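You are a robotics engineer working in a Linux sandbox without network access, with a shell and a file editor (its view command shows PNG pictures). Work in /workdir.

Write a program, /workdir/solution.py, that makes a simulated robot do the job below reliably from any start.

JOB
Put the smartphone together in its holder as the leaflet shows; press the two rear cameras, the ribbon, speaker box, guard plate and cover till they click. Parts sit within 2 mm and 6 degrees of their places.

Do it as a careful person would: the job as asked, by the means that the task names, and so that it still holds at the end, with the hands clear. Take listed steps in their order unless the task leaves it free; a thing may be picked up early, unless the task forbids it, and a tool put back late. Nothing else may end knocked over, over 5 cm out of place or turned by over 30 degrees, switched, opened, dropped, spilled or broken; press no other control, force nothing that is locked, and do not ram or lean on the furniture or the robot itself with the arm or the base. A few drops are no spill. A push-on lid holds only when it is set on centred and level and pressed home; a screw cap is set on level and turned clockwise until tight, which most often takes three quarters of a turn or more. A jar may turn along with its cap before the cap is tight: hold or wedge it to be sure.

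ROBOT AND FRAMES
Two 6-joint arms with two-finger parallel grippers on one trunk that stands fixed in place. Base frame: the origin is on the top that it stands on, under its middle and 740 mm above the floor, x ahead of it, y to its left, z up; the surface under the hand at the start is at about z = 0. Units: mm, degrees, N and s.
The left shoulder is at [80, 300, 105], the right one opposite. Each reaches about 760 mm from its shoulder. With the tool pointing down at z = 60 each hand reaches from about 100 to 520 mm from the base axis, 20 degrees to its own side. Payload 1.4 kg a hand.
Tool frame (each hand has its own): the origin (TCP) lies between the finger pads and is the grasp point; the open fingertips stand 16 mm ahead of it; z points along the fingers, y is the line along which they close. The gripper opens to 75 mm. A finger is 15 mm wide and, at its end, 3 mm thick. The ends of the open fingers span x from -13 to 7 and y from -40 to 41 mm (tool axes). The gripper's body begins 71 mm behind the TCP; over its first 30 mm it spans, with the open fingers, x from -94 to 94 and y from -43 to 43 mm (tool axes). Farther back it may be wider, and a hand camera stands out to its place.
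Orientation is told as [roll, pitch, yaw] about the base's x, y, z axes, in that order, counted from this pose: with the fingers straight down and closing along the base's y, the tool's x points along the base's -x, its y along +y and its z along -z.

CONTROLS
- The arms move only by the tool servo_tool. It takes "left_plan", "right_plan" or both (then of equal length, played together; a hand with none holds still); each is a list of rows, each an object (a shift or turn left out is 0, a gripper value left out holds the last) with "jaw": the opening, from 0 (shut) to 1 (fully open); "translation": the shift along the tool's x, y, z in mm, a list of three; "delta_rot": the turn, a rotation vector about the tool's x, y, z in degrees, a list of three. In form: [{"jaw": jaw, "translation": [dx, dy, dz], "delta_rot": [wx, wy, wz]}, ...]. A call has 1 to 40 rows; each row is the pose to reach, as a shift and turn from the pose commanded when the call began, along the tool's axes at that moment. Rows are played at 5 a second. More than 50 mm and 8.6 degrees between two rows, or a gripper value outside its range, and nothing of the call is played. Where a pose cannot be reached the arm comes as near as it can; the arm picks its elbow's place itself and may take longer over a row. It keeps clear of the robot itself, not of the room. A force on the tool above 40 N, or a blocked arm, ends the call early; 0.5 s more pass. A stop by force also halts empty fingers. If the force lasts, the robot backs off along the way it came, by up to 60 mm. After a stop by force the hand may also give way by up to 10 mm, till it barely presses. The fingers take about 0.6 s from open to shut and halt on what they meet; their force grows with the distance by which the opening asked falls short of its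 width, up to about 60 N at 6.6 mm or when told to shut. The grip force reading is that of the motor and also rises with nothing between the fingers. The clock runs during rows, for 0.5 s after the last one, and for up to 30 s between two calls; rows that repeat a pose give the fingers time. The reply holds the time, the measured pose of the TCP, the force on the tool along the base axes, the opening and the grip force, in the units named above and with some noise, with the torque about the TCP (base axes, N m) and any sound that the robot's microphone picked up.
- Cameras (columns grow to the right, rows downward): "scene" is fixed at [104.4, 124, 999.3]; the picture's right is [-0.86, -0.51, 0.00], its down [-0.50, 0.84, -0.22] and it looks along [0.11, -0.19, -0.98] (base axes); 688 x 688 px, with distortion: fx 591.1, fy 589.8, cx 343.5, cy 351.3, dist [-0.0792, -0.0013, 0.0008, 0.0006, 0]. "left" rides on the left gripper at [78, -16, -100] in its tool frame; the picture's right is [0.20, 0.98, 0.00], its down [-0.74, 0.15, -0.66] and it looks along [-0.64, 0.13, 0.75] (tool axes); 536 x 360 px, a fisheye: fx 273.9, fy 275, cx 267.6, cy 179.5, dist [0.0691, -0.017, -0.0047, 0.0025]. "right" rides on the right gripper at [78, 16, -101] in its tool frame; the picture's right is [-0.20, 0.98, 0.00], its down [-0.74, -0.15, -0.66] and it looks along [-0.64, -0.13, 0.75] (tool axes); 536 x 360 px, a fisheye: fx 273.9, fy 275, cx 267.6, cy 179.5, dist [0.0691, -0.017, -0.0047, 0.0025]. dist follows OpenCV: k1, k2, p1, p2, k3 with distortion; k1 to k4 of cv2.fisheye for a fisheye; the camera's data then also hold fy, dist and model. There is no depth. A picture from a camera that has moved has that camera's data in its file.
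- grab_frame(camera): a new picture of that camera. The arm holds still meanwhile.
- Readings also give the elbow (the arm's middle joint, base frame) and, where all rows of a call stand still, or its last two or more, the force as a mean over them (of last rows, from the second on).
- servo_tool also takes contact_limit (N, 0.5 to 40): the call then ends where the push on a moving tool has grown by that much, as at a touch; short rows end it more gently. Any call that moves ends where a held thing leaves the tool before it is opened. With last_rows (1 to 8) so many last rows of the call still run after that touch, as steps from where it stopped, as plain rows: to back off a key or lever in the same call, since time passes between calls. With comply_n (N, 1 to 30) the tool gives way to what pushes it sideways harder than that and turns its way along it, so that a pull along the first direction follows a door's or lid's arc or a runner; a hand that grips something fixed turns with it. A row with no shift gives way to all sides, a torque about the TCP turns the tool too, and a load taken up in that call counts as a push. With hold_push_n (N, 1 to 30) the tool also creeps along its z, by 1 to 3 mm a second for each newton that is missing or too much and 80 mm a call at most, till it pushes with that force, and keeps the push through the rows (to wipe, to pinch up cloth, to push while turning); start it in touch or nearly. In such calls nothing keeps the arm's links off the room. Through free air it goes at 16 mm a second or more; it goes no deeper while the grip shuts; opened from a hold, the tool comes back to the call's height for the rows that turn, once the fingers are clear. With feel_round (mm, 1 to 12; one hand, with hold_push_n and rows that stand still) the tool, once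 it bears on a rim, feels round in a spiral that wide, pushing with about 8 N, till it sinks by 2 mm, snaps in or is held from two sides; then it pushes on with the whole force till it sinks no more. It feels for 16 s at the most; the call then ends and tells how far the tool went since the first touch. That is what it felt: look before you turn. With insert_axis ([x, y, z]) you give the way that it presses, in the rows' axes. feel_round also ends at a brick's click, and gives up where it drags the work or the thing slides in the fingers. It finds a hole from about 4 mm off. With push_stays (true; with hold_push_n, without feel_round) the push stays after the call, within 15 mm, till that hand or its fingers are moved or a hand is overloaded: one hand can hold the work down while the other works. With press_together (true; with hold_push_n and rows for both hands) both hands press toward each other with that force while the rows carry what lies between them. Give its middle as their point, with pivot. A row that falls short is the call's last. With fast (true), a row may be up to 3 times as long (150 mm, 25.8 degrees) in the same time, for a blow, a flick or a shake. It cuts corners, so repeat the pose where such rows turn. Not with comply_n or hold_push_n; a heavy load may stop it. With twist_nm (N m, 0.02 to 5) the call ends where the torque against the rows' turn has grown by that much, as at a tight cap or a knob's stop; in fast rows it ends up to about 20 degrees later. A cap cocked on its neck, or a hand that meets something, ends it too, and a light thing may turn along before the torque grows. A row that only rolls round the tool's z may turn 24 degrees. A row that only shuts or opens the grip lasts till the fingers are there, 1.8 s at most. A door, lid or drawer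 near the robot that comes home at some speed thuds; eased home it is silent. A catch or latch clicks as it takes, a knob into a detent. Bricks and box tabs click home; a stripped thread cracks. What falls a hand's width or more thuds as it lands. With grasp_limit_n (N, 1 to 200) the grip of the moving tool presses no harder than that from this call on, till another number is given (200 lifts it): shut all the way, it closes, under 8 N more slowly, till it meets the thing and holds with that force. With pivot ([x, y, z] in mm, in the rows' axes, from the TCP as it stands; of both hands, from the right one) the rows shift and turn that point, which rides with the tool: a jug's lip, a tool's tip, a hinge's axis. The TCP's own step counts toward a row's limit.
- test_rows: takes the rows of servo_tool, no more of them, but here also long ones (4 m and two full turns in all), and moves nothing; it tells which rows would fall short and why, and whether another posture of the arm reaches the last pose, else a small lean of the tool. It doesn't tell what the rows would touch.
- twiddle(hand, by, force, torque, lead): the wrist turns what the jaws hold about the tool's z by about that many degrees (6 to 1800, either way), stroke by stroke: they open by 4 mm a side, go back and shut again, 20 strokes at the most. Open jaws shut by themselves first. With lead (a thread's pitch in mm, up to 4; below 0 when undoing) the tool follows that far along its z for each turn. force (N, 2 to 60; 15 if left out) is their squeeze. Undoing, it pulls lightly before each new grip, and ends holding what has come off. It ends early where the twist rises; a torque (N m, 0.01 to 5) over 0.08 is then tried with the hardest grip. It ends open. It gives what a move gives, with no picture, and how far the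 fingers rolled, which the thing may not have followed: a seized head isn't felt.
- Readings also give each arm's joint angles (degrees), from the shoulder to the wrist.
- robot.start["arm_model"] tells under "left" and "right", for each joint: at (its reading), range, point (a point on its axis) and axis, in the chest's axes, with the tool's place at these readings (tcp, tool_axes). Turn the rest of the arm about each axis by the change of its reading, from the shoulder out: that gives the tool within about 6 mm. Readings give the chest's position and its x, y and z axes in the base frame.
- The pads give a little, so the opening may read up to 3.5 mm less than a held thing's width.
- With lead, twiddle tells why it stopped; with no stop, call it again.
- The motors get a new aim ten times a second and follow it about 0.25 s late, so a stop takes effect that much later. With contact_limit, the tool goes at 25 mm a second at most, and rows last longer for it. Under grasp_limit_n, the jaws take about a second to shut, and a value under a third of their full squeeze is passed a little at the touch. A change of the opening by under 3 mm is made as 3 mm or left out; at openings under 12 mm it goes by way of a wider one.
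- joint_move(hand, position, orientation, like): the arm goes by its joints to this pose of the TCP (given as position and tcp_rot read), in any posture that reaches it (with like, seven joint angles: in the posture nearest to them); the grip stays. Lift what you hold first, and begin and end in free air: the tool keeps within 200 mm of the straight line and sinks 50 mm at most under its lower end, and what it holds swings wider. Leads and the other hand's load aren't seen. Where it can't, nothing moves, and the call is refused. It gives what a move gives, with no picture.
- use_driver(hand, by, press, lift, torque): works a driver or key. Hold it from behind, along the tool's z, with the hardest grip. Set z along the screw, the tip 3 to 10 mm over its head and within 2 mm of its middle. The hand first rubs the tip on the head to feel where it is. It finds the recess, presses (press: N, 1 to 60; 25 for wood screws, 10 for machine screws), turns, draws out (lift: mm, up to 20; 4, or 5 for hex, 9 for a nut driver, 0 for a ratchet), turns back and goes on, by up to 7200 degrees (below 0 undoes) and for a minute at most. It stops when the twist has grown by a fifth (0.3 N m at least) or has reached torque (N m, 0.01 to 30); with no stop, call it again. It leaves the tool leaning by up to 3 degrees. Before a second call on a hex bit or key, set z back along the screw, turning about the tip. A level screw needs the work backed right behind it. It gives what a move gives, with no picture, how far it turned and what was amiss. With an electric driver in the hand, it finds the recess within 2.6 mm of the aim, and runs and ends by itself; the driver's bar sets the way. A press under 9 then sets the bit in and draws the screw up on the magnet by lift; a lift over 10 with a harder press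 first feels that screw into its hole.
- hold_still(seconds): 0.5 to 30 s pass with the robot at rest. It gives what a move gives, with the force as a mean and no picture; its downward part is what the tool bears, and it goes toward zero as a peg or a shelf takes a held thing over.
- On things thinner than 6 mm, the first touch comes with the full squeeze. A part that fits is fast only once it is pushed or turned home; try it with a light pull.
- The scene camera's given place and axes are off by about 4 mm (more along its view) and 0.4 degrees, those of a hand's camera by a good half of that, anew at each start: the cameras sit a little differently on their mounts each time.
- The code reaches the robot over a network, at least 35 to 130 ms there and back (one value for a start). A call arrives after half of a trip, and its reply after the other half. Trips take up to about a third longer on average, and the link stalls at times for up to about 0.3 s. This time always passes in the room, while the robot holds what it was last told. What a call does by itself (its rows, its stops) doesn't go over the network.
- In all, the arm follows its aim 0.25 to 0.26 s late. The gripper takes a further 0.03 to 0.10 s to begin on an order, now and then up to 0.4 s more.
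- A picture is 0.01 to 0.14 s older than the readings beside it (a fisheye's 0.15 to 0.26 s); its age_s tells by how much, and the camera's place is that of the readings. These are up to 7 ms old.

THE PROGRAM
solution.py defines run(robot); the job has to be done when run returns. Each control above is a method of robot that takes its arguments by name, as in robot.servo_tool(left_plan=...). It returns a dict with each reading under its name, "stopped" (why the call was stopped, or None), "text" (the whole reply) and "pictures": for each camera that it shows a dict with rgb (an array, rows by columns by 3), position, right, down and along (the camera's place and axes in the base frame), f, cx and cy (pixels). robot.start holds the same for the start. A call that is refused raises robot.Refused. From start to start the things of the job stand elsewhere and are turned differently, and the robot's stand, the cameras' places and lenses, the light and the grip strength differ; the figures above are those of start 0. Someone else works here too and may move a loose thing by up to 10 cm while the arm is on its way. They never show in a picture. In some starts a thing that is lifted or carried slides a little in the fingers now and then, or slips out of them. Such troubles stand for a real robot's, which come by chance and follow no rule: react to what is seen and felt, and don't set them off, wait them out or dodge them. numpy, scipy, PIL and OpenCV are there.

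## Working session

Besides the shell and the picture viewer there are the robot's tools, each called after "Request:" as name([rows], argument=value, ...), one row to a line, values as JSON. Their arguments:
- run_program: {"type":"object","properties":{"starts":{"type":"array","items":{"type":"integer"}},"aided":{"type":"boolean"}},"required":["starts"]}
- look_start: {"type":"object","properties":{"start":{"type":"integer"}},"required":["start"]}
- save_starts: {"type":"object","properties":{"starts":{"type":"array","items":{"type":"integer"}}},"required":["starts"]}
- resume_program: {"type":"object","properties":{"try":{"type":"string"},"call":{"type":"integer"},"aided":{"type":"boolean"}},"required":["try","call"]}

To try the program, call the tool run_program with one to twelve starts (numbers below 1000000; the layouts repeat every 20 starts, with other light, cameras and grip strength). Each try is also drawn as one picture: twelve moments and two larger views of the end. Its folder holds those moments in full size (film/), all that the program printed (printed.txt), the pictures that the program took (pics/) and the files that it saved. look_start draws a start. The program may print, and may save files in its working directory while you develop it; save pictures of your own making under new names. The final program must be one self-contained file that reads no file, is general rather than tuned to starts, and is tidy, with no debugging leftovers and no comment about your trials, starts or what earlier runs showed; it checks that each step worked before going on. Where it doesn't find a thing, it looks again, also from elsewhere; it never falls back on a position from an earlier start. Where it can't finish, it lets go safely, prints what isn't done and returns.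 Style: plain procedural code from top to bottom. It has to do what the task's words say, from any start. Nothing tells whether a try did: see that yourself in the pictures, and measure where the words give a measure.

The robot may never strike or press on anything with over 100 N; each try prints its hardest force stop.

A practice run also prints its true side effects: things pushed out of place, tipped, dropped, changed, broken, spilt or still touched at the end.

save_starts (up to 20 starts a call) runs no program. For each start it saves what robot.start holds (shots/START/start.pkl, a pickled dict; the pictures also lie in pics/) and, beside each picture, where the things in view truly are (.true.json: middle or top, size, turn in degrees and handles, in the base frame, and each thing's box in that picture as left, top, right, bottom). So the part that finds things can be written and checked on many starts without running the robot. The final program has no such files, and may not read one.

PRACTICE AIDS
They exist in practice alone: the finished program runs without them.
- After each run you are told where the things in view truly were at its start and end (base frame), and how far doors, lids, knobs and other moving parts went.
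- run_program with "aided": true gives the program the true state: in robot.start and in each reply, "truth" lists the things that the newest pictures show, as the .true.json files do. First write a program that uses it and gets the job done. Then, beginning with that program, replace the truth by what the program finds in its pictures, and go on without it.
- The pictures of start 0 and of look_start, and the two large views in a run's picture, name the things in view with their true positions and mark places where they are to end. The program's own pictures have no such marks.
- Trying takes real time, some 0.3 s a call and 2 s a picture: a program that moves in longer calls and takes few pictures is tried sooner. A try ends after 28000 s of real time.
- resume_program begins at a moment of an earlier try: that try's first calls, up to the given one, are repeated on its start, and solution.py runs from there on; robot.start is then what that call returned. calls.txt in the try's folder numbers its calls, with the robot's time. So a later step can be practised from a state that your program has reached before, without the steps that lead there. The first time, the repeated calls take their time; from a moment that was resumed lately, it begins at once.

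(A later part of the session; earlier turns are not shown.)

```bash
cd /workdir && cat src/70_placing.py src/80_planning.py src/90_job.py
```

```text
# ---------------------------------------------------------------- fine positioning


def miss_of(arm, base, target):
    """Shift and turn from the fingertips to where they are when the tool is at `target`, a pose on thing `base`."""
    tip = pose((0, 0, TIP))
    return gap_to(where(arm, base) @ target @ tip, arm['pose'] @ tip)


def stray(miss, size, unit=1.0):
    """How far a shift and turn (x, y, degrees) take the corners of a rectangle with half sides `size`, counted in
    a unit that may differ between x and y."""
    return ((abs(miss[..., :2]) + np.radians(abs(miss[..., 2:])) * np.array(size)[::-1]) / unit).max(-1)


def trim(arm, base, target, within, size, tries=7):
    """Step the wrist's joints, while friction holds the others, until the tips are over `target`. True if they are."""
    rest, axes = arm['joints'].copy(), flat(0, 0, 0, yaw_of(where(arm, base)))[:3, :3].T
    lead = np.sign(run_up(arm, rest)) * friction(arm, rest)
    J = axes @ forward(arm, rest)[1][[0, 1, 5], 3:]
    scatter, kicks = arm['chance'].normal(size=(200, 3)) * 0.11, np.zeros(6)
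    for attempt in range(tries + 1):
        miss = axes @ miss_of(arm, base, target)[[0, 1, 5]]
        if stray(miss, size, within) < 1:
            return True
        if attempt == tries or np.linalg.norm(miss[:2]) > 3:
            return False
        options, weights = [], np.r_[np.min(within) / within * np.ones(2), np.radians(max(size) + 3)]
        for joints in ([0], [1], [2], [0, 1], [0, 2], [1, 2], [0, 1, 2]):
            turn = np.linalg.lstsq(J[:, joints] * weights[:, None], miss * weights, rcond=None)[0]
            left = stray(miss - (turn + scatter[:, joints]) @ J[:, joints].T, size, within)
            options.append((np.mean(left < 1) - 0.03 * left.mean() - abs(turn).max() / 20, np.array(joints) + 3, turn))
        _, joints, turn = max(options, key=lambda option: option[0])
        rest[joints] += turn / np.clip(kicks[joints], 1, 3)
        kicks[joints] += 1
        push = lead * np.isin(range(6), joints)
        play(arm, [rest - arm['chance'].uniform(1.8, 2.8, 6) * push] * 2 + [rest + push] * 3)
        observe(arm, base, 2)


def approach(arm, base, target, gap=None):
    """Come to 12 mm over `target`, a pose on `base`, looking on the way, and return the picture from there."""
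    goal = where(arm, base) @ target
    if np.linalg.norm(gap_to(goal, arm['pose'])[:2]) > 15 or np.linalg.norm(gap_to(goal, arm['pose'])[3:]) > 10:
        travel(arm, raised(goal, max(38, CRUISE - goal[2, 3])), gap)
        observe(arm, base, 12)
    settle(arm, where(arm, base) @ raised(target, 12), gap)
    return observe(arm, base, 5)


def bring(arm, base, target, within, size, band):
    """Bring the tool to `target`, a pose on `base`, to `within` mm sideways and `band` mm in height."""
    for attempt in range(10):
        settle(arm, where(arm, base) @ target, None, 0.35)
        observe(arm, base, 3)
        miss, slack = miss_of(arm, base, target), 1 + attempt / 10
        if abs(miss[2]) < band * slack and np.linalg.norm(miss[:2]) < 2 and trim(arm, base, target, within * slack, size):
            return
    raise Mishap('the hand did not come to its place')


def touch_down(arm, base, target, within):
    """Set the fingertips lightly on a surface, at which the tool has the pose `target` on `base`."""
    for _ in range(4):
        settle(arm, where(arm, base) @ raised(target, -0.3), None, 0)
        observe(arm, base, 3)
        miss = miss_of(arm, base, target)
        if np.linalg.norm(miss[:2]) < within and miss[2] > -2:
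            return


# ---------------------------------------------------------------- choosing arm and grip

# The parts in the leaflet's order: what each sits on and where; its width between jaws that close along its x and
# along its y; how high over its underside the fingertips end; the least height from which it is let go; and the spot
# at which it is pressed if it must click.
PARTS = {
    'coin motor': ('frame', (58, 24.2, FLOOR), (10, 10), 0.8, 4, None),
    'selfie camera': ('frame', (-64.8, 8.6, FLOOR), (8, 8), 0.8, 4, None),
    'ear speaker': ('frame', (-64.8, -6.7, FLOOR), (8, 14), 0.8, 4, None),
    'socket board': ('frame', (57.9, -7.4, FLOOR), (23.7, 47), -1.1, 4, None),
    'motherboard': ('frame', (-43.4, -0.2, FLOOR), (31.7, None), -0.8, 4, None),
    'small camera': ('frame', (-47.5, 23.2, FLOOR), (10, 10), 2.0, 4, (0, 0, 6.6)),
    'large camera': ('frame', (-62.3, 23.2, FLOOR), (12.8, 12.8), 2.5, 4, (0, 0, 7.2)),
    'pouch battery': ('frame', (9.5, 0, FLOOR), (68.6, 55.6), 1.0, 3.5, None),
    'link ribbon': ('frame', (8.5, -19.9, 14.5), (None, 10.1), -1.3, 4, (0, 0, 1.4)),
    'guard plate': ('frame', (-54, -7.8, 14.4), (31.7, 45.4), -1.3, 3.7, (0, 0.5, 2.3)),
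    'speaker box': ('frame', (58, 9.5, 14.2), (23.7, 42.9), -0.7, 3.9, (0, 0, 1.75)),
    'finger reader': ('guard plate', (4, 8, 1.1), (12.4, 12.4), 0.6, 2.5, None),
    'rear cover': ('frame', (0, 0, 11.2), (None, 68.9), 2.0, 6.3, (0, 0, 6.8)),
}
PARTS = {name: {'base': base, 'seat': flat(*seat), 'widths': widths, 'tips': tips, 'drop': drop, 'spot': spot}
         for name, (base, seat, widths, tips, drop, spot) in PARTS.items()}


def grips_of(name):
    """The ways to hold a part: the tool's pose on it, the width between the jaws, and how awkward that is."""
    part, grips = PARTS[name], []
    for pitch in (0, 12, -12, 24, 32):
        for offset in (0, -20, 20, -35, 35, -50, 50) if name == 'rear cover' else (0,):
            for yaw in (0, 90, 180, 270):
                # The boards are best taken where their chips reach to the edge.
                across = {'socket board': 6, 'motherboard': -3}.get(name, 0) * (yaw % 180 == 90)
                tool = flat(offset, across, part['tips'], yaw) @ DOWN @ pose(turn=(0, pitch, 0)) @ pose((-2, 0, -TIP))
                width = part['widths'][yaw % 180 == 0]
                grips += [{'tool': tool, 'width': width, 'key': (name, yaw, offset, pitch), 'opening': min((width or 0) + 16, FULL_GAP),
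                           'touch': False, 'cost': abs(offset) / 20 + abs(pitch) / 6 + (name == 'socket board' and not across)}]
    return [grip for grip in grips if grip['width']]


def fitted_grips(arm, name):
    """The ways to hold a part where it lies now: the fingers go no deeper than what lies round it lets them."""
    if name not in arm['things'] or name in ON_REST and np.linalg.norm(gap_to(on_station(arm, name), flat(*ON_REST[name][1]))[:3]) < 3:
        return grips_of(name)
    bodies, T, grips = group(arm, lineage(arm, name)[-1], name), on_station(arm, name), []
    for grip in grips_of(name):
        opening = min(grip['width'] + 5, FULL_GAP)
        room = headroom(bodies, T @ grip['tool'], (grip['width'], opening))
        lift = 0.5 - room if room < 1.5 else 0
        if lift + PARTS[name]['tips'] < SHAPES[name]['points'][:, 2].max() - 0.8:
            grips.append({**grip, 'tool': raised(grip['tool'], lift), 'opening': opening, 'touch': room < 1.5,
                          'cost': grip['cost'] + 2 * max(0, lift)})
    return grips


def strain(arm, base, target):
    """How hard it is for the arm to work at `target`, a pose on `base`; infinite where it can't."""
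    T = upright(where(arm, lineage(arm, base)[-1])) @ on_station(arm, base) @ target
    other_foot = arm['points'][0, :2] * (1, -1)
    if from_foot(arm, T) > 540 or np.linalg.norm(T[:2, 3] - other_foot) < 190:
        return np.inf
    spare = min(leeway(arm, inverse(arm, raised(T, height))) for height in (0, 12))
    return np.inf if spare < -2 else (12 / (spare - 2) if spare > 3 else 24 - 4 * spare) + (from_foot(arm, T) / 400) ** 2


def drop_height(arm, name, base, tool, width):
    """How high over its seat a part is let go: clear of the catches, and with the fingers clear of all around."""
    room = headroom(group(arm, 'holder', name), on_station(arm, base) @ tool, (width, min(width + 4, FULL_GAP)))
    return max(2.0 if base == 'holder' else PARTS[name]['drop'], 1.4 - room)


def takings(arms, name, failed):
    """The arms and grips that can take a part from where it lies, or the one that holds it, each with its cost."""
    options = [(0.0, arm, arm['grip']) for arm in arms if held_by(arm) == name]
    options = options or [(strain(arm, name, grip['tool']) + grip['cost'] + 0.3 * arm['parked'], arm, grip)
                          for grip in fitted_grips(arms[0], name) for arm in arms]
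    options = [(cost + 2 * failed.count((arm['side'], grip['key'])), arm, grip) for cost, arm, grip in options]
    return sorted((option for option in options if option[0] < np.inf), key=lambda option: option[0])


def best_way(options, name, base, seat):
    """Of the ways to take a part, the one that best brings it to the pose `seat` on `base`: cost, arm and grip."""
    best = np.inf, None, None
    for cost, arm, grip in options:
        if cost < best[0]:
            cost += strain(arm, base, seat @ grip['tool'])
        if cost < best[0]:
            cost += drop_height(arm, name, base, seat @ grip['tool'], grip['width']) / 2
        if cost < best[0]:
            best = cost, arm, grip
    return best


def free_spots(arm, name):
    """Poses on the table beside the holder, in the holder's axes, where a part can lie with room for the fingers."""
    others = [(station, abs(SHAPES[station]['points']).max(0)[:2] + 14) for station in STATIONS if station != name]
    for spot in (flat(x, y, 0, yaw) for x in (0, -70, 70) for y in (-125, 125) for yaw in range(0, 360, 30)):
        T = where(arm, 'holder') @ spot
        outline = apply(T, SHAPES[name]['points'])
        if np.linalg.norm(T[:2, 3]) > 150 and not any(
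                (abs(apply(inv(where(arm, station)), outline)[:, :2]) < half).all(1).any() for station, half in others):
            yield raised(spot, -SHAPES[name]['points'][:, 2].min())


def plan(arms, name, failed):
    """Arm, grip, and the pose on a thing that a part goes to next: its seat or, where no hand can turn it far
    enough in one go, a spot on the table from which it is taken anew."""
    part, options = PARTS[name], takings(arms, name, failed)
    cost, arm, grip = best_way(options, name, part['base'], part['seat'])
    stuck = sum(failed.count((each['side'], each['grip']['key'])) for each in arms if held_by(each))
    best = cost + 5 * max(0, stuck - 1), arm, grip, part['base'], part['seat']
    detour = 2 if part['tips'] > 0 else 7  # thin parts are hard to take from the table
    for spot in free_spots(arms[0], name) if best[0] > 10 + detour else ():
        cost, arm, grip = best_way(options, name, 'holder', spot)
        cost += detour
        if cost + 4 < best[0]:
            later = [{**each, 'things': {**each['things'], name: ('holder', spot)}} for each in arms]
            cost += best_way(takings(later, name, []), name, part['base'], part['seat'])[0]
            if cost < best[0]:
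                best = cost, arm, grip, 'holder', spot
    if best[0] == np.inf:
        raise Mishap('no hand can reach the %s' % name)
    return best[1:]


def best_press(arms, name, spot):
    """The arm and the tool's pose on a part with which it is best pressed at a spot."""
    options = []
    for arm in arms:
        for yaw in range(0, 360, 45):
            tool = flat(*spot, yaw) @ DOWN @ pose((-1.35, 0, -TIP))
            turn = np.linalg.norm(gap_to(where(arm, name) @ tool, arm['pose'])[3:])
            room = headroom(group(arm, 'holder', name), on_station(arm, name) @ tool, (0,), 1)
            options.append((strain(arm, name, tool) + 2 * arm['parked'] + turn / 120 + 3 * max(0, 1 - room), arm, tool))
    return min(options, key=lambda option: option[0])[1:]


# ---------------------------------------------------------------- the job


def offset_of(arm, name):
    """Shift and turn of a part from its seat."""
    part = PARTS[name]
    return gap_to(inv(where(arm, part['base']) @ part['seat']) @ where(arm, name), np.eye(4))


def follow_held(arm):
    """Update the pose of the held part, which may ride up, tip or slide between the jaws, from the last picture."""
    name = held_by(arm)
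    put(arm, name, arm['pose'] @ arm['grip']['taken'])
    pivot = where(arm, name) @ flat(0, 0, 0, arm['grip']['key'][1])
    T, share = track(arm, [arm['view']], name, 'holder', (0.2, 0.15, 1.0, 1, 3, 0.5), 4, pivot)
    slid, slid_share = track(arm, [arm['view']], name, 'holder', (2.5, 0.15, 1.0, 1, 4, 0.5), 12, pivot)
    put(arm, name, slid if slid_share > max(share + 0.15, 0.5) else T)
    return max(share, slid_share)


def grasp(arm, name, grip):
    """Shut the jaws on a part, and anew if it has ridden up on one side while they centred it."""
    station, hold = lineage(arm, name)[-1], arm['aim' if grip['touch'] else 'joints']
    for tries_left in (2, 1, 0):
        play(arm, [hold] * 8, grip['width'] - 2.5, grasp_limit_n=15)
        if arm['gap'] < grip['width'] - 2.2:
            jaws(arm, grip['opening'])
            raise Mishap('the jaws missed the ' + name)
        if station == name:
            return
        view, pivot = observe(arm, name, 2), where(arm, name) @ flat(0, 0, 0, grip['key'][1])
        T = track(arm, [view], name, station, (0.3, 0.4, 0.8, 8, 2, 1), 5, pivot)[0]
        ride = gap_to(inv(pivot) @ T @ flat(0, 0, 0, grip['key'][1]), np.eye(4))
        TRACE('  grasp', ride, 'gap', arm['gap'], truth(name))
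        if abs(ride[3]) < 4 and ride[2] < 0.7 or not tries_left:
            return
        play(arm, [hold] * 4, min(grip['width'] + 3, FULL_GAP))


def pick(arm, name, grip):
    view = approach(arm, name, grip['tool'], grip['opening'])
    if name in arm['things']:
        confirm(arm, [view], name, (1, 1, 0.01, 0.01, 0.01, 3), 6)
    if grip['touch']:
        touch_down(arm, name, raised(grip['tool'], -0.7), 1.2)
    else:
        across = 0.25 if grip['width'] < 15 else 0.6
        bring(arm, name, grip['tool'], np.array((across, 1.0) if grip['key'][1] % 180 else (1.0, across)), (5, 5), 0.5)
    grasp(arm, name, grip)
    # The jaws centre the part between them and turn it square.
    error = gap_to(inv(arm['pose']) @ where(arm, name) @ grip['tool'], np.eye(4))
    arm['grip'] = {**grip, 'from': arm['pose'], 'taken': pose(error[:3] * (1, 0, 1), error[3:] * (0, 1, 0)) @ inv(grip['tool'])}
    arm['things'][name] = arm['side'], arm['grip']['taken']
    rise(arm, 14)


def place(arm, name, base, seat):
    """Bring the held part to just over the pose `seat` on `base` and let it go."""
    width, size = arm['grip']['width'], abs(SHAPES[name]['points'] - arm['grip']['tool'][:3, 3]).max(0)[:2]
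    approach(arm, base, seat @ inv(arm['things'][name][1]))
    follow_held(arm)
    for _ in range(3):
        tool = seat @ inv(arm['things'][name][1])
        target = raised(tool, drop_height(arm, name, base, tool, width))
        bring(arm, base, target, 3 if base == 'holder' else 0.5 if name == 'rear cover' else 0.3, size, 0.6)
        follow_held(arm)
        if np.linalg.norm(gap_to(tool @ arm['things'][name][1], seat)[:2]) < 0.8:
            break
    jaws(arm, min(width + 4, FULL_GAP), 4)
    arm['things'][name] = base, raised(seat, 1.0 if base != 'holder' and PARTS[name]['spot'] else 0)


def check(arm, name):
    """Draw the hand back from a part and see how it lies."""
    rise(arm, 12)
    jaws(arm, FULL_GAP)
    examine(arm, name, (1, 1, 0.4 if PARTS[name]['spot'] else 0.1, 0.5, 0.5, 3))


def press(arms, name):
    """Press on a part with the shut fingertips, harder and harder, until it clicks."""
    arm, tool = best_press(arms, name, PARTS[name]['spot'])
    clear_way(arms, arm)
    approach(arm, name, raised(tool, -4), 0)
    touch_down(arm, name, tool, 1.5)
    rest, clicks = arm['joints'], arm['clicks']
    for force in (10, 16, 22, 28, 34):
        ease(arm, rest + lean(arm, (0, 0, -force)))
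        if arm['clicks'] > clicks:
            break
    ease(arm, rest)
    if arm['clicks'] > clicks:
        put(arm, name, where(arm, name) @ pose((0, 0, -offset_of(arm, name)[2])))
        rise(arm, 12)
    else:
        check(arm, name)


def nudge(arms, name):
    """Set a finger on a part that has caught on the rim of its seat, and draw it in."""
    offset, points = offset_of(arms[0], name), SHAPES[name]['points']
    top = 50 - height_over([(SHAPES[name], np.eye(4))], np.array([(x, y, 50.0) for x in (-2, 0, 2) for y in (-2, 0, 2)])).min()
    arm, tool = best_press(arms, name, (0, 0, top))
    clear_way(arms, arm)
    approach(arm, name, raised(tool, -4), 0)
    touch_down(arm, name, tool, 1.5)
    way = -where(arm, 'frame')[:3, :3] @ np.r_[offset[:2], 0] / max(np.linalg.norm(offset[:2]), 0.3)
    rest = arm['joints']
    ease(arm, rest + lean(arm, (0, 0, -1.5)))
    ease(arm, rest + lean(arm, 3 * way - (0, 0, 1.5)) - np.r_[np.zeros(5), offset[5] * np.sign(forward(arm, rest)[1][5, 5])], 8)
    ease(arm, arm['joints'])
    seat = where(arm, PARTS[name]['base']) @ PARTS[name]['seat']
    put(arm, name, seat @ pose(offset[:3] * (0.3, 0.3, bool(PARTS[name]['spot']))))
    check(arm, name)


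def install(arms, name):
    """Bring a part from wherever it lies to its seat, and press it home if it must click. True once that is so."""
    part, things, clicks = PARTS[name], arms[0]['things'], sum(arm['clicks'] for arm in arms)
    size, missing, tried, nudges, presses = abs(SHAPES[name]['points']).max(0)[:2], [], [], 0, 0
    for _ in range(24):
        try:
            while missing:
                if not find(arms, missing[-1]):
                    return False
                missing.pop()
            offset = offset_of(arms[0], name)[[0, 1, 5]] if lineage(arms[0], name)[-1] == 'holder' else np.full(3, np.inf)
            off = max(stray(offset, size), abs(offset[2]) / 6)
            clicked_home = sum(arm['clicks'] for arm in arms) > clicks and off < 3
            if clicked_home if part['spot'] else off < (0.9 if nudges else 0.6):
                things[name] = part['base'], inv(where(arms[0], part['base'])) @ where(arms[0], name)
                return True
            if part['spot'] and off < 1.2 and presses <= nudges:
                press(arms, name)
                presses += 1
            elif off < 3 and nudges < 2:
                nudges += 1
                nudge(arms, name)
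            else:
                arm, grip, base, seat = plan(arms, name, tried)
                tried.append((arm['side'], grip['key']))
                clear_way(arms, arm)
                if not held_by(arm):
                    pick(arm, name, grip)
                place(arm, name, base, seat)
                nudges = presses = 0
                check(arm, name)
        except (Gone, Mishap) as trouble:
            if isinstance(trouble, Gone):
                lose(arms, trouble.args[0])
                missing.append(trouble.args[0])
            for arm in arms:
                back_off(arm)
    return False


def survey(arms):
    """Find the hand cameras' places on the hands, and the stations on the table. True if all were found."""
    for _ in range(3):
        try:
            for arm in arms:
                park(arm)
                if find_fingers(arm, look(arm)['lens']) < 0.6:
                    find_fingers(arm, arm['robot'].start['pictures'][arm['side']])
            if all(station in arms[0]['sees'] or find(arms, station) for station in STATIONS):
                return True
        except Mishap:
            for arm in arms:
                back_off(arm)
    return False


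def stand_down(arm):
    """Put back a part that the hand still holds, and draw the hand away."""
    for _ in range(3):
        try:
            if held_by(arm):
                settle(arm, raised(arm['grip']['from'], 2))
                jaws(arm, arm['grip']['opening'])
                del arm['things'][held_by(arm)]
            return park(arm)
        except (Gone, Mishap):
            back_off(arm)


def run(robot):
    things, to_do = first_things(), list(PARTS)
    arms = [make_arm(robot, side, things) for side in ('left', 'right')]
    if survey(arms):
        while to_do and install(arms, to_do[0]):
            to_do.pop(0)
    for arm in arms:
        stand_down(arm)
    print('Not in place: ' + ', '.join(to_do) if to_do else 'The phone is put together.')
```

```bash
cd /workdir && cat dev/harness.py dev/spies.py && cat dev/mock.py && cat dev/t4.py
```

```text
# ================================================================ dev harness
import pickle, time, traceback
np.set_printoptions(suppress=True, linewidth=200, precision=2)
LOG = []; T0 = time.time(); LAST = {'n': 0}; OUT = open('trace.txt', 'w')
def say(*a): print('[%d]' % (LAST['n'] + LAST.get('base', 0)), *a, file=OUT, flush=True)
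class Spy:
    def __init__(s, r): s.r = r; s.start = r.start; s.Refused = r.Refused; s.n = 0
    def __getattr__(s, k):
        f = getattr(s.r, k)
        def g(**kw):
            rep = f(**kw); s.n += 1; LAST['n'] = s.n
            if rep.get('truth'): LAST['truth'] = {**LAST.get('truth', {}), **{t['name']: t for t in rep['truth']}}
            if k != 'grab_frame':
                LAST['rep'] = rep
                LOG.append(dict(kind='call', n=s.n + LAST.get('base', 0), name=k, kw=kw, rep={a: b for a, b in rep.items() if a not in ('pictures', 'truth')}))
            extra = [l for l in rep['text'].split('\n') if l and not l.startswith(('time_s', 'left_', 'right_', 'chest', 'left joints', 'right joints', 'taken'))]
            if extra: say('   >>', ' | '.join(extra)[:200])
            return rep
        return g
_look = look
def look(arm):
    [freeze(l, True) for l in [l for l in LOG if l['kind'] == 'view'][-1:]]
    v = _look(arm); pic = {**v['lens'], 'rgb': cv2.imencode('.png', v['lens']['rgb'])[1]} if False else v['lens']
    LOG.append(dict(kind='view', n=LAST['n'] + LAST.get('base', 0), side=arm['side'], pic={k: x for k, x in pic.items() if k != 'rgb'}, jpg=cv2.imencode('.jpg', pic['rgb'], [1, 97, cv2.IMWRITE_JPEG_SAMPLING_FACTOR, 0x111111])[1], tag=LAST.get('tag'), arm=arm))
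    freeze(LOG[-1])
    return v
def freeze(l, late=False):
    if 'arm' not in l: return
    a = l['arm']
    if not late:
        l.update(pose=a['pose'].copy(), mount=a['mount'].copy(), gap=a['gap'], aim=a['aim'].copy(), joints=a['joints'].copy(), before=(dict(a['things']), dict(a['sees'])), truth=LAST.get('truth'))
    else:
        l.update(after=(dict(a['things']), dict(a['sees']))); del l['arm']
def thaw(): [freeze(l, True) for l in [l for l in LOG if l['kind'] == 'view'][-1:]]
def dump():
    thaw()
    pickle.dump(LOG, open('log.pkl', 'wb')); print('real s', round(time.time() - T0), 'cpu', round(time.process_time()), 'calls', LAST.get('n'), 'sim', LAST['rep']['time_s'])
def checkpoint(arms):
    pickle.dump([{k: v for k, v in a.items() if k not in ('robot', 'view')} for a in arms], open('state_%d.pkl' % (LAST['n'] + LAST.get('base', 0)), 'wb'))
def restore(robot, run, n):
    import glob
    arms = pickle.load(open(glob.glob('/workdir/runs/%s*/state_%d.pkl' % (run, n))[0], 'rb')); LAST['base'] = n
    for a in arms: a['robot'] = robot
    return arms
def show(T): return np.r_[T[:3, 3], turn_of(T)].round(2)
def truth(name):
    t = LAST.get('truth', {}).get(name); f = LAST.get('truth', {}).get('smartphone frame')
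    return '' if t is None else 'TRUE tilt %s z %s yaw %s' % (t.get('tilt'), t.get('foot_top_z'), t['yaw'] - (f['yaw'] if f else 0))
def spy(fname, before=None, after=None):
    if fname not in globals(): return
    f = globals()[fname]
    def g(*a, **k):
        if before: before(*a, **k)
        try: r = f(*a, **k)
        except (Mishap, Gone) as e:
            if not getattr(e, 'told', False): say('  !!', fname, repr(e)); e.told = True
            raise
        if after: after(r, *a, **k)
        return r
    globals()[fname] = g
spy('play', before=lambda *a, **k: thaw())
spy('install', before=lambda arms, name: (LAST.update(tag=name), say('==', name), checkpoint(arms)), after=lambda r, arms, name: r or say('FAILED', name))
spy('plan', after=lambda r, arms, name, failed: say('  plan', r[0]['side'], r[1]['key'][1:], r[2], 'touch' * int(r[1]['touch'])))
spy('find_fingers', after=lambda r, arm, pic: r < 0.8 and say('fingers %.2f' % r))
spy('spot_station', after=lambda r, arms, st, spot, half: say('spot', st, np.round(spot), r and show(arms[0]['sees'][st])))
spy('spot_part', after=lambda r, arms, st, spot, half: say('spot', st, np.round(spot), r and (arms[0]['things'][st][0], show(arms[0]['things'][st][1]), show(where(arms[0], st))), LAST.get('truth', {}).get(st)))
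spy('sight', after=lambda r, arm, view, st, doubt: r < 0.62 and 'spot_station' not in [f.name for f in traceback.extract_stack()] and say('   sight', st, doubt, '%.2f' % r))
spy('bring', before=lambda *a: LAST.update(b0=LAST['n']), after=lambda r, arm, base, target, *a: say('  brought', miss_of(arm, base, target), 'calls', LAST['n'] - LAST['b0']))
spy('touch_down', before=lambda *a: LAST.update(b0=LAST['n']), after=lambda r, arm, base, target, *a: say('  touched', miss_of(arm, base, target), 'calls', LAST['n'] - LAST['b0'], 'F', arm['force']))
spy('follow_held', after=lambda r, arm, *a: say('  held %.2f' % r, show(inv(arm['grip']['taken']) @ arm['things'][held_by(arm)][1]), 'gap', arm['gap'], truth(held_by(arm))))
spy('confirm', after=lambda r, arm, views, name, *a: say('  examined %.2f %.2f' % r, offset_of(arm, name), truth(name)) if len(views) > 1 else say('  onrest %.2f %.2f' % r, show(inv(flat(*ON_REST[name][1])) @ on_station(arm, name))[[0, 1, 5]]))
TRACE = say
spy('press', before=lambda *a: say('  press'))
spy('nudge', before=lambda *a: say('  NUDGE'))
spy('lose', before=lambda arms, name: (say('  LOST', name), checkpoint(arms)))
spy('observe'); spy('settle'); spy('pick'); spy('place'); spy('find')
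_run = run
def run(robot):
    try: (experiment if 'experiment' in globals() else _run)(Spy(robot))
    finally: dump()
"""Kinematic mock of the robot, to catch code errors: python dev/mock.py LAYOUT [event ...]
events: slip:PART  move:THING:dx,dy,dyaw  off:PART:dx,dy,dyaw  only:PART,PART  mute:PART"""
import sys, os, pickle
os.makedirs('/tmp/mock', exist_ok=True); N = int(sys.argv[1]); EV = [e.split(':') for e in sys.argv[2:]]
os.makedirs('/tmp/mock/%d' % N, exist_ok=True); os.chdir('/tmp/mock/%d' % N)
import glob
exec(compile(''.join(open(f).read() for f in sorted(glob.glob('/workdir/src/[0-9]*.py')) + ['/workdir/dev/harness.py', '/workdir/dev/spies.py']), 'all.py', 'exec'))
open('all.py', 'w').write(''.join(open(f).read() for f in sorted(glob.glob('/workdir/src/[0-9]*.py')) + ['/workdir/dev/harness.py', '/workdir/dev/spies.py']))
def full(p): return [n for n in SHAPES if p in n][0]
def event(kind, name):
    for e in EV:
        if e[0] == kind and full(e[1]) == name: EV.remove(e); return [float(x) for x in e[2].split(',')] if len(e) > 2 else [0]
class Mock:
    class Refused(Exception): pass
    def __init__(s):
        s.start = pickle.load(open(f'/workdir/shots/{N}/start.pkl', 'rb')); Ls = pickle.load(open('/workdir/dev/layouts.pkl', 'rb'))
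        s.things = first_things(); s.arms = {k: make_arm(s, k, s.things) for k in ('left', 'right')}; s.t = 0; s.snapped = set()
        sees = {st: Ls[N, st] for st in STATIONS}
        for a in s.arms.values(): a['sees'] = sees; a['gap'] = 75.0
        s.W = s.arms['left']; s.rng = np.random.default_rng(1); s.rays = None
    def world(s, n): return where(s.arms[lineage(s.W, n)[-1]] if lineage(s.W, n)[-1] in s.arms else s.W, n)
    def reply(s, text='', stopped=None):
        r = {'text': text, 'stopped': stopped, 'time_s': s.t, 'pictures': {}}
        for k, a in s.arms.items():
            r.update({k + '_position': a['pose'][:3, 3].tolist(), k + '_tcp_rot': Rotation.from_matrix((a['pose'] @ DOWN)[:3, :3]).as_euler('xyz', degrees=True).tolist(),
                      k + '_finger_gap': a['gap'], k + '_contact_force': [0, 0, 0], k + '_joint angles': np.insert(a['joints'], 2, 0).tolist()})
        return r
    def land(s, name, T):
        p = PARTS[name]; s.things.pop(name, None); seat = s.world(p['base']) @ p['seat']; d = inv(seat) @ T; e = event('off', name)
        if e: d = flat(e[0], e[1], 0, e[2]); s.things[name] = p['base'], p['seat'] @ d @ pose((0, 0, 0.6)); return
        if np.linalg.norm(d[:2, 3]) < 1: s.things[name] = p['base'], raised(p['seat'], 1.2 * bool(p['spot'])); return
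        H = s.world('holder'); bodies = [(SHAPES[n], inv(H) @ s.world(n)) for n in SHAPES if n != name and lineage(s.W, n)[-1] not in s.arms]
        s.things[name] = 'holder', lying_pose(bodies, name, inv(H) @ T); print('   mock: landed', name, show(s.world(name)))
    def servo_tool(s, left_plan=None, right_plan=None, **o):
        side = 'left' if left_plan else 'right'; a = s.arms[side]; rows = left_plan or right_plan; T0 = forward(a, a['aim'])[0]; text = ''; prev = np.zeros(6)
        assert 1 <= len(rows) <= 40
        for k, row in enumerate(rows):
            cur = np.r_[row['translation'], row['delta_rot']]; s.t += 0.2
            if np.linalg.norm(cur[:3] - prev[:3]) > 50 or np.linalg.norm(turn_of(inv(pose(turn=prev[3:])) @ pose(turn=cur[3:]))) > 8.6: print('REFUSED'); raise s.Refused('row too long')
            prev = cur; a['aim'] = inverse(a, T0 @ pose(cur[:3], cur[3:]), a['aim']); band = friction(a, a['joints'])
            q = np.clip(a['joints'], a['aim'] - band, a['aim'] + band); q = q + (q != a['joints']) * s.rng.normal(size=6) * 0.03
            tip = apply(forward(a, q)[0], (1.35, 0, TIP))
            if a['gap'] < 1:
                for n, p in PARTS.items():
                    if lineage(s.W, n)[-1] == 'holder' and np.linalg.norm(s.world(n)[:2, 3] - apply(a['pose'], (1.35, 0, TIP))[:2]) < 3.5 and n == LAST.get('tag'):
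                        top = s.world(n)[2, 3] + (p['spot'] or (0, 0, 2.5))[2]; deep = top - tip[2]
                        if deep > 0: T = raised(forward(a, q)[0], deep); q = inverse(a, T, q) if deep < 1.5 else a['joints']
                        if deep > 8 and p['spot'] and n not in s.snapped and not event('mute', n) and np.linalg.norm(gap_to(s.things[n][1], p['seat'])[:2]) < 1: s.snapped.add(n); s.things[n] = p['base'], p['seat']; text += '\nheard: snap'
                        if 0 < deep < 8 and abs(a['aim'] - q)[0] > 0.4: s.things[n] = p['base'], raised(p['seat'], 1.2 * bool(p['spot'] and n not in s.snapped))
            a['joints'] = q; a['pose'] = forward(a, q)[0]; h = held_by(a)
            if h and k == 6 and np.linalg.norm(cur[:3]) > 40 and event('slip', h): s.land(h, s.world(h)); a['aim'] = q; a['gap'] = max(0, a['gap'] - 1.7); return s.reply('', 'the held thing left the tool')
            if 'jaw' in row:
                g = row['jaw'] * 75
                if h and g > a['gap'] + 1.5: s.land(h, s.world(h)); h = None
                if not h and g < a['gap']:
                    for n, p in PARTS.items():
                        d = inv(a['pose']) @ s.world(n); w = p['widths'][int(abs(d[1, 1]) > 0.7)]
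                        if w and g < w < a['gap'] and abs(d[1, 3]) < 3 and abs(d[0, 3]) < (55 if n == 'rear cover' else 9) and 8 < d[2, 3] < (45 if n == 'rear cover' else 19) and n not in s.snapped and n == LAST.get('tag'):
                            d[1, 3] = 0; s.things[n] = side, d; a['gap'] = w - 1.1; h = n
                if not h: a['gap'] = max(0, g - 0.3) if g < 74 else 75.0
        e = LAST.get('tag') and event('move', LAST['tag'])
        if e:
            n = LAST['tag']; T = flat(e[0], e[1]) @ s.world(n) @ flat(0, 0, 0, e[2])
            if n in s.things: s.land(n, T)
            else: s.W['sees'][n] = T
        return s.reply(text)
    def joint_move(s, hand, position, orientation, like):
        a = s.arms[hand]; a['aim'] = a['joints'] = np.delete(like, 2); a['pose'] = forward(a, a['aim'])[0]; return s.reply()
    def grab_frame(s, camera):
        p = dict(s.start['pictures'][camera])
        if camera != 'scene':
            a = s.arms[camera]; C = a['pose'] @ a['mount']
            if s.rays is None: s.rays = rays_of(p, np.stack(np.meshgrid(np.arange(536), np.arange(360)), -1).astype(float))
            bodies = [(SHAPES[n], inv(C) @ s.world(n)) for n in SHAPES if np.linalg.norm(s.world(n)[:2, 3] - a['pose'][:2, 3]) < 280] + hand_bodies(a)
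            im = cast(s.rays, bodies)[0][..., :3].astype(np.float32); im = cv2.GaussianBlur(im ** 2, (0, 0), 0.8) ** 0.5
            p['rgb'] = np.clip(im + s.rng.normal(size=im.shape) * 2, 0, 255).astype(np.uint8)
        return {'text': '', 'pictures': {camera: p}}
only = [[full(p) for p in e[1].split(',')] for e in EV if e[0] == 'only']; M = Mock(); _install = install
def install(arms, name):
    if only and name not in only[0]:
        for things in (M.things, arms[0]['things']): things[name] = PARTS[name]['base'], PARTS[name]['seat']
        M.snapped.add(name); return True
    return _install(arms, name)
exec(open('/workdir/dev/%s.py' % os.environ['T']).read()) if 'T' in os.environ else None
run(M)
for n, p in PARTS.items():
    d = gap_to(inv(M.world(p['base']) @ p['seat']) @ M.world(n), np.eye(4))
    if abs(d).max() > 0.1: print('WRONG', n, d)
def experiment(robot):
    things = first_things(); arms = [make_arm(robot, side, things) for side in ('left', 'right')]
    for arm in arms: park(arm); find_fingers(arm, look(arm)['lens'])
    for s in ('small rest', 'large rest'): find(arms, s)
    rng = np.random.default_rng(int(abs(robot.start['left_position'][2]) * 1000))
    plans = {'link ribbon': [(42, -2), (42, -4), (42, -2), (42, -4), (0, -4), (0, -4), (0, -2.7), (0, -2.7), (0, -4), (0, -1.3), (0, -1.3)],
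             'coin motor': [(0, -0.7), (0, -2), (0, -0.7), (0, -2), (0, 0.8), (0, 0.8)], 'selfie camera': [(0, -0.7), (0, -2), (0, -0.7), (0, 0.8)], 'finger reader': [(0, -0.7), (0, -2), (0, -0.7), (0, 0.6)]}
    for name, variants in plans.items():
        LAST['tag'] = name; rest, seat = ON_REST[name][0], flat(*ON_REST[name][1])
        cost, arm, grip = [o for o in takings(arms, name, []) if o[2]['key'][3] == 0][0]; clear_way(arms, arm); sign = 1
        for off, tips in variants:
            try:
                tool = flat(0, 0, tips - PARTS[name]['tips']) @ grip['tool']
                if off: tool = min((flat(s * off, 0) @ tool for s in (1, -1)), key=lambda T: strain(arm, name, T))
                width = 11.1 if off else grip['width']; sign = -sign
                view = approach(arm, name, tool, width + 8)
                if name == 'link ribbon': put(arm, name, track(arm, [view], name, rest, (1, 1, 0.01, 0.01, 0.01, 3), 6)[0])
                if LAST['truth'][name]['tilt'] > 3 or LAST['truth'][name]['foot_top_z'][0] < 9: say('LOSTPART'); break
                aim = inv(things[name][1]) @ seat @ tool @ pose((0, 0.25 * sign, 0))
                bring(arm, name, aim, np.array((0.3, 1.0) if grip['key'][1] % 180 else (1.0, 0.3)), (5, 5), 0.5); m = miss_of(arm, name, tool)
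                play(arm, [arm['joints']] * 8, width - 2.5, grasp_limit_n=15)
                f0 = LAST['rep'][arm['side'] + '_finger_force']; observe(arm, name, 2); t0 = LAST['truth'][name]['tilt']; z0 = LAST['truth'][name]['foot_top_z']; g0 = arm['gap']
                error = gap_to(inv(arm['pose']) @ where(arm, name) @ tool, np.eye(4)); put(arm, name, arm['pose'] @ pose(error[:3] * (1, 0, 1)) @ inv(tool)); things[name] = rest, flat(*things[name][1][:2, 3], seat[2, 3], yaw_of(things[name][1]))
                more = ''
                if off and t0 < 8:
                    rise(arm, 8); robot.hold_still(seconds=20); observe(arm, rest, 5); more = 'lifted %s %s' % (LAST['truth'][name]['tilt'], LAST['truth'][name]['foot_top_z'])
                    bring(arm, rest, raised(seat @ tool, 1.0), 0.8, (30, 5), 0.7)
                say('GRIP', name.split()[0], off, tips, 'miss %.1f %.1f %.1f' % tuple((arm['pose'][:3, :3].T @ m[:3])), 'gap', g0, 'F', f0, 'tilt', t0, z0, more)
                jaws(arm, width + 5, 4); rise(arm, 8, width + 8)
            except (Gone, Mishap) as e:
                say('trouble', repr(e)); break
        things[name] = rest, seat; jaws(arm, 30); back_off(arm)
```

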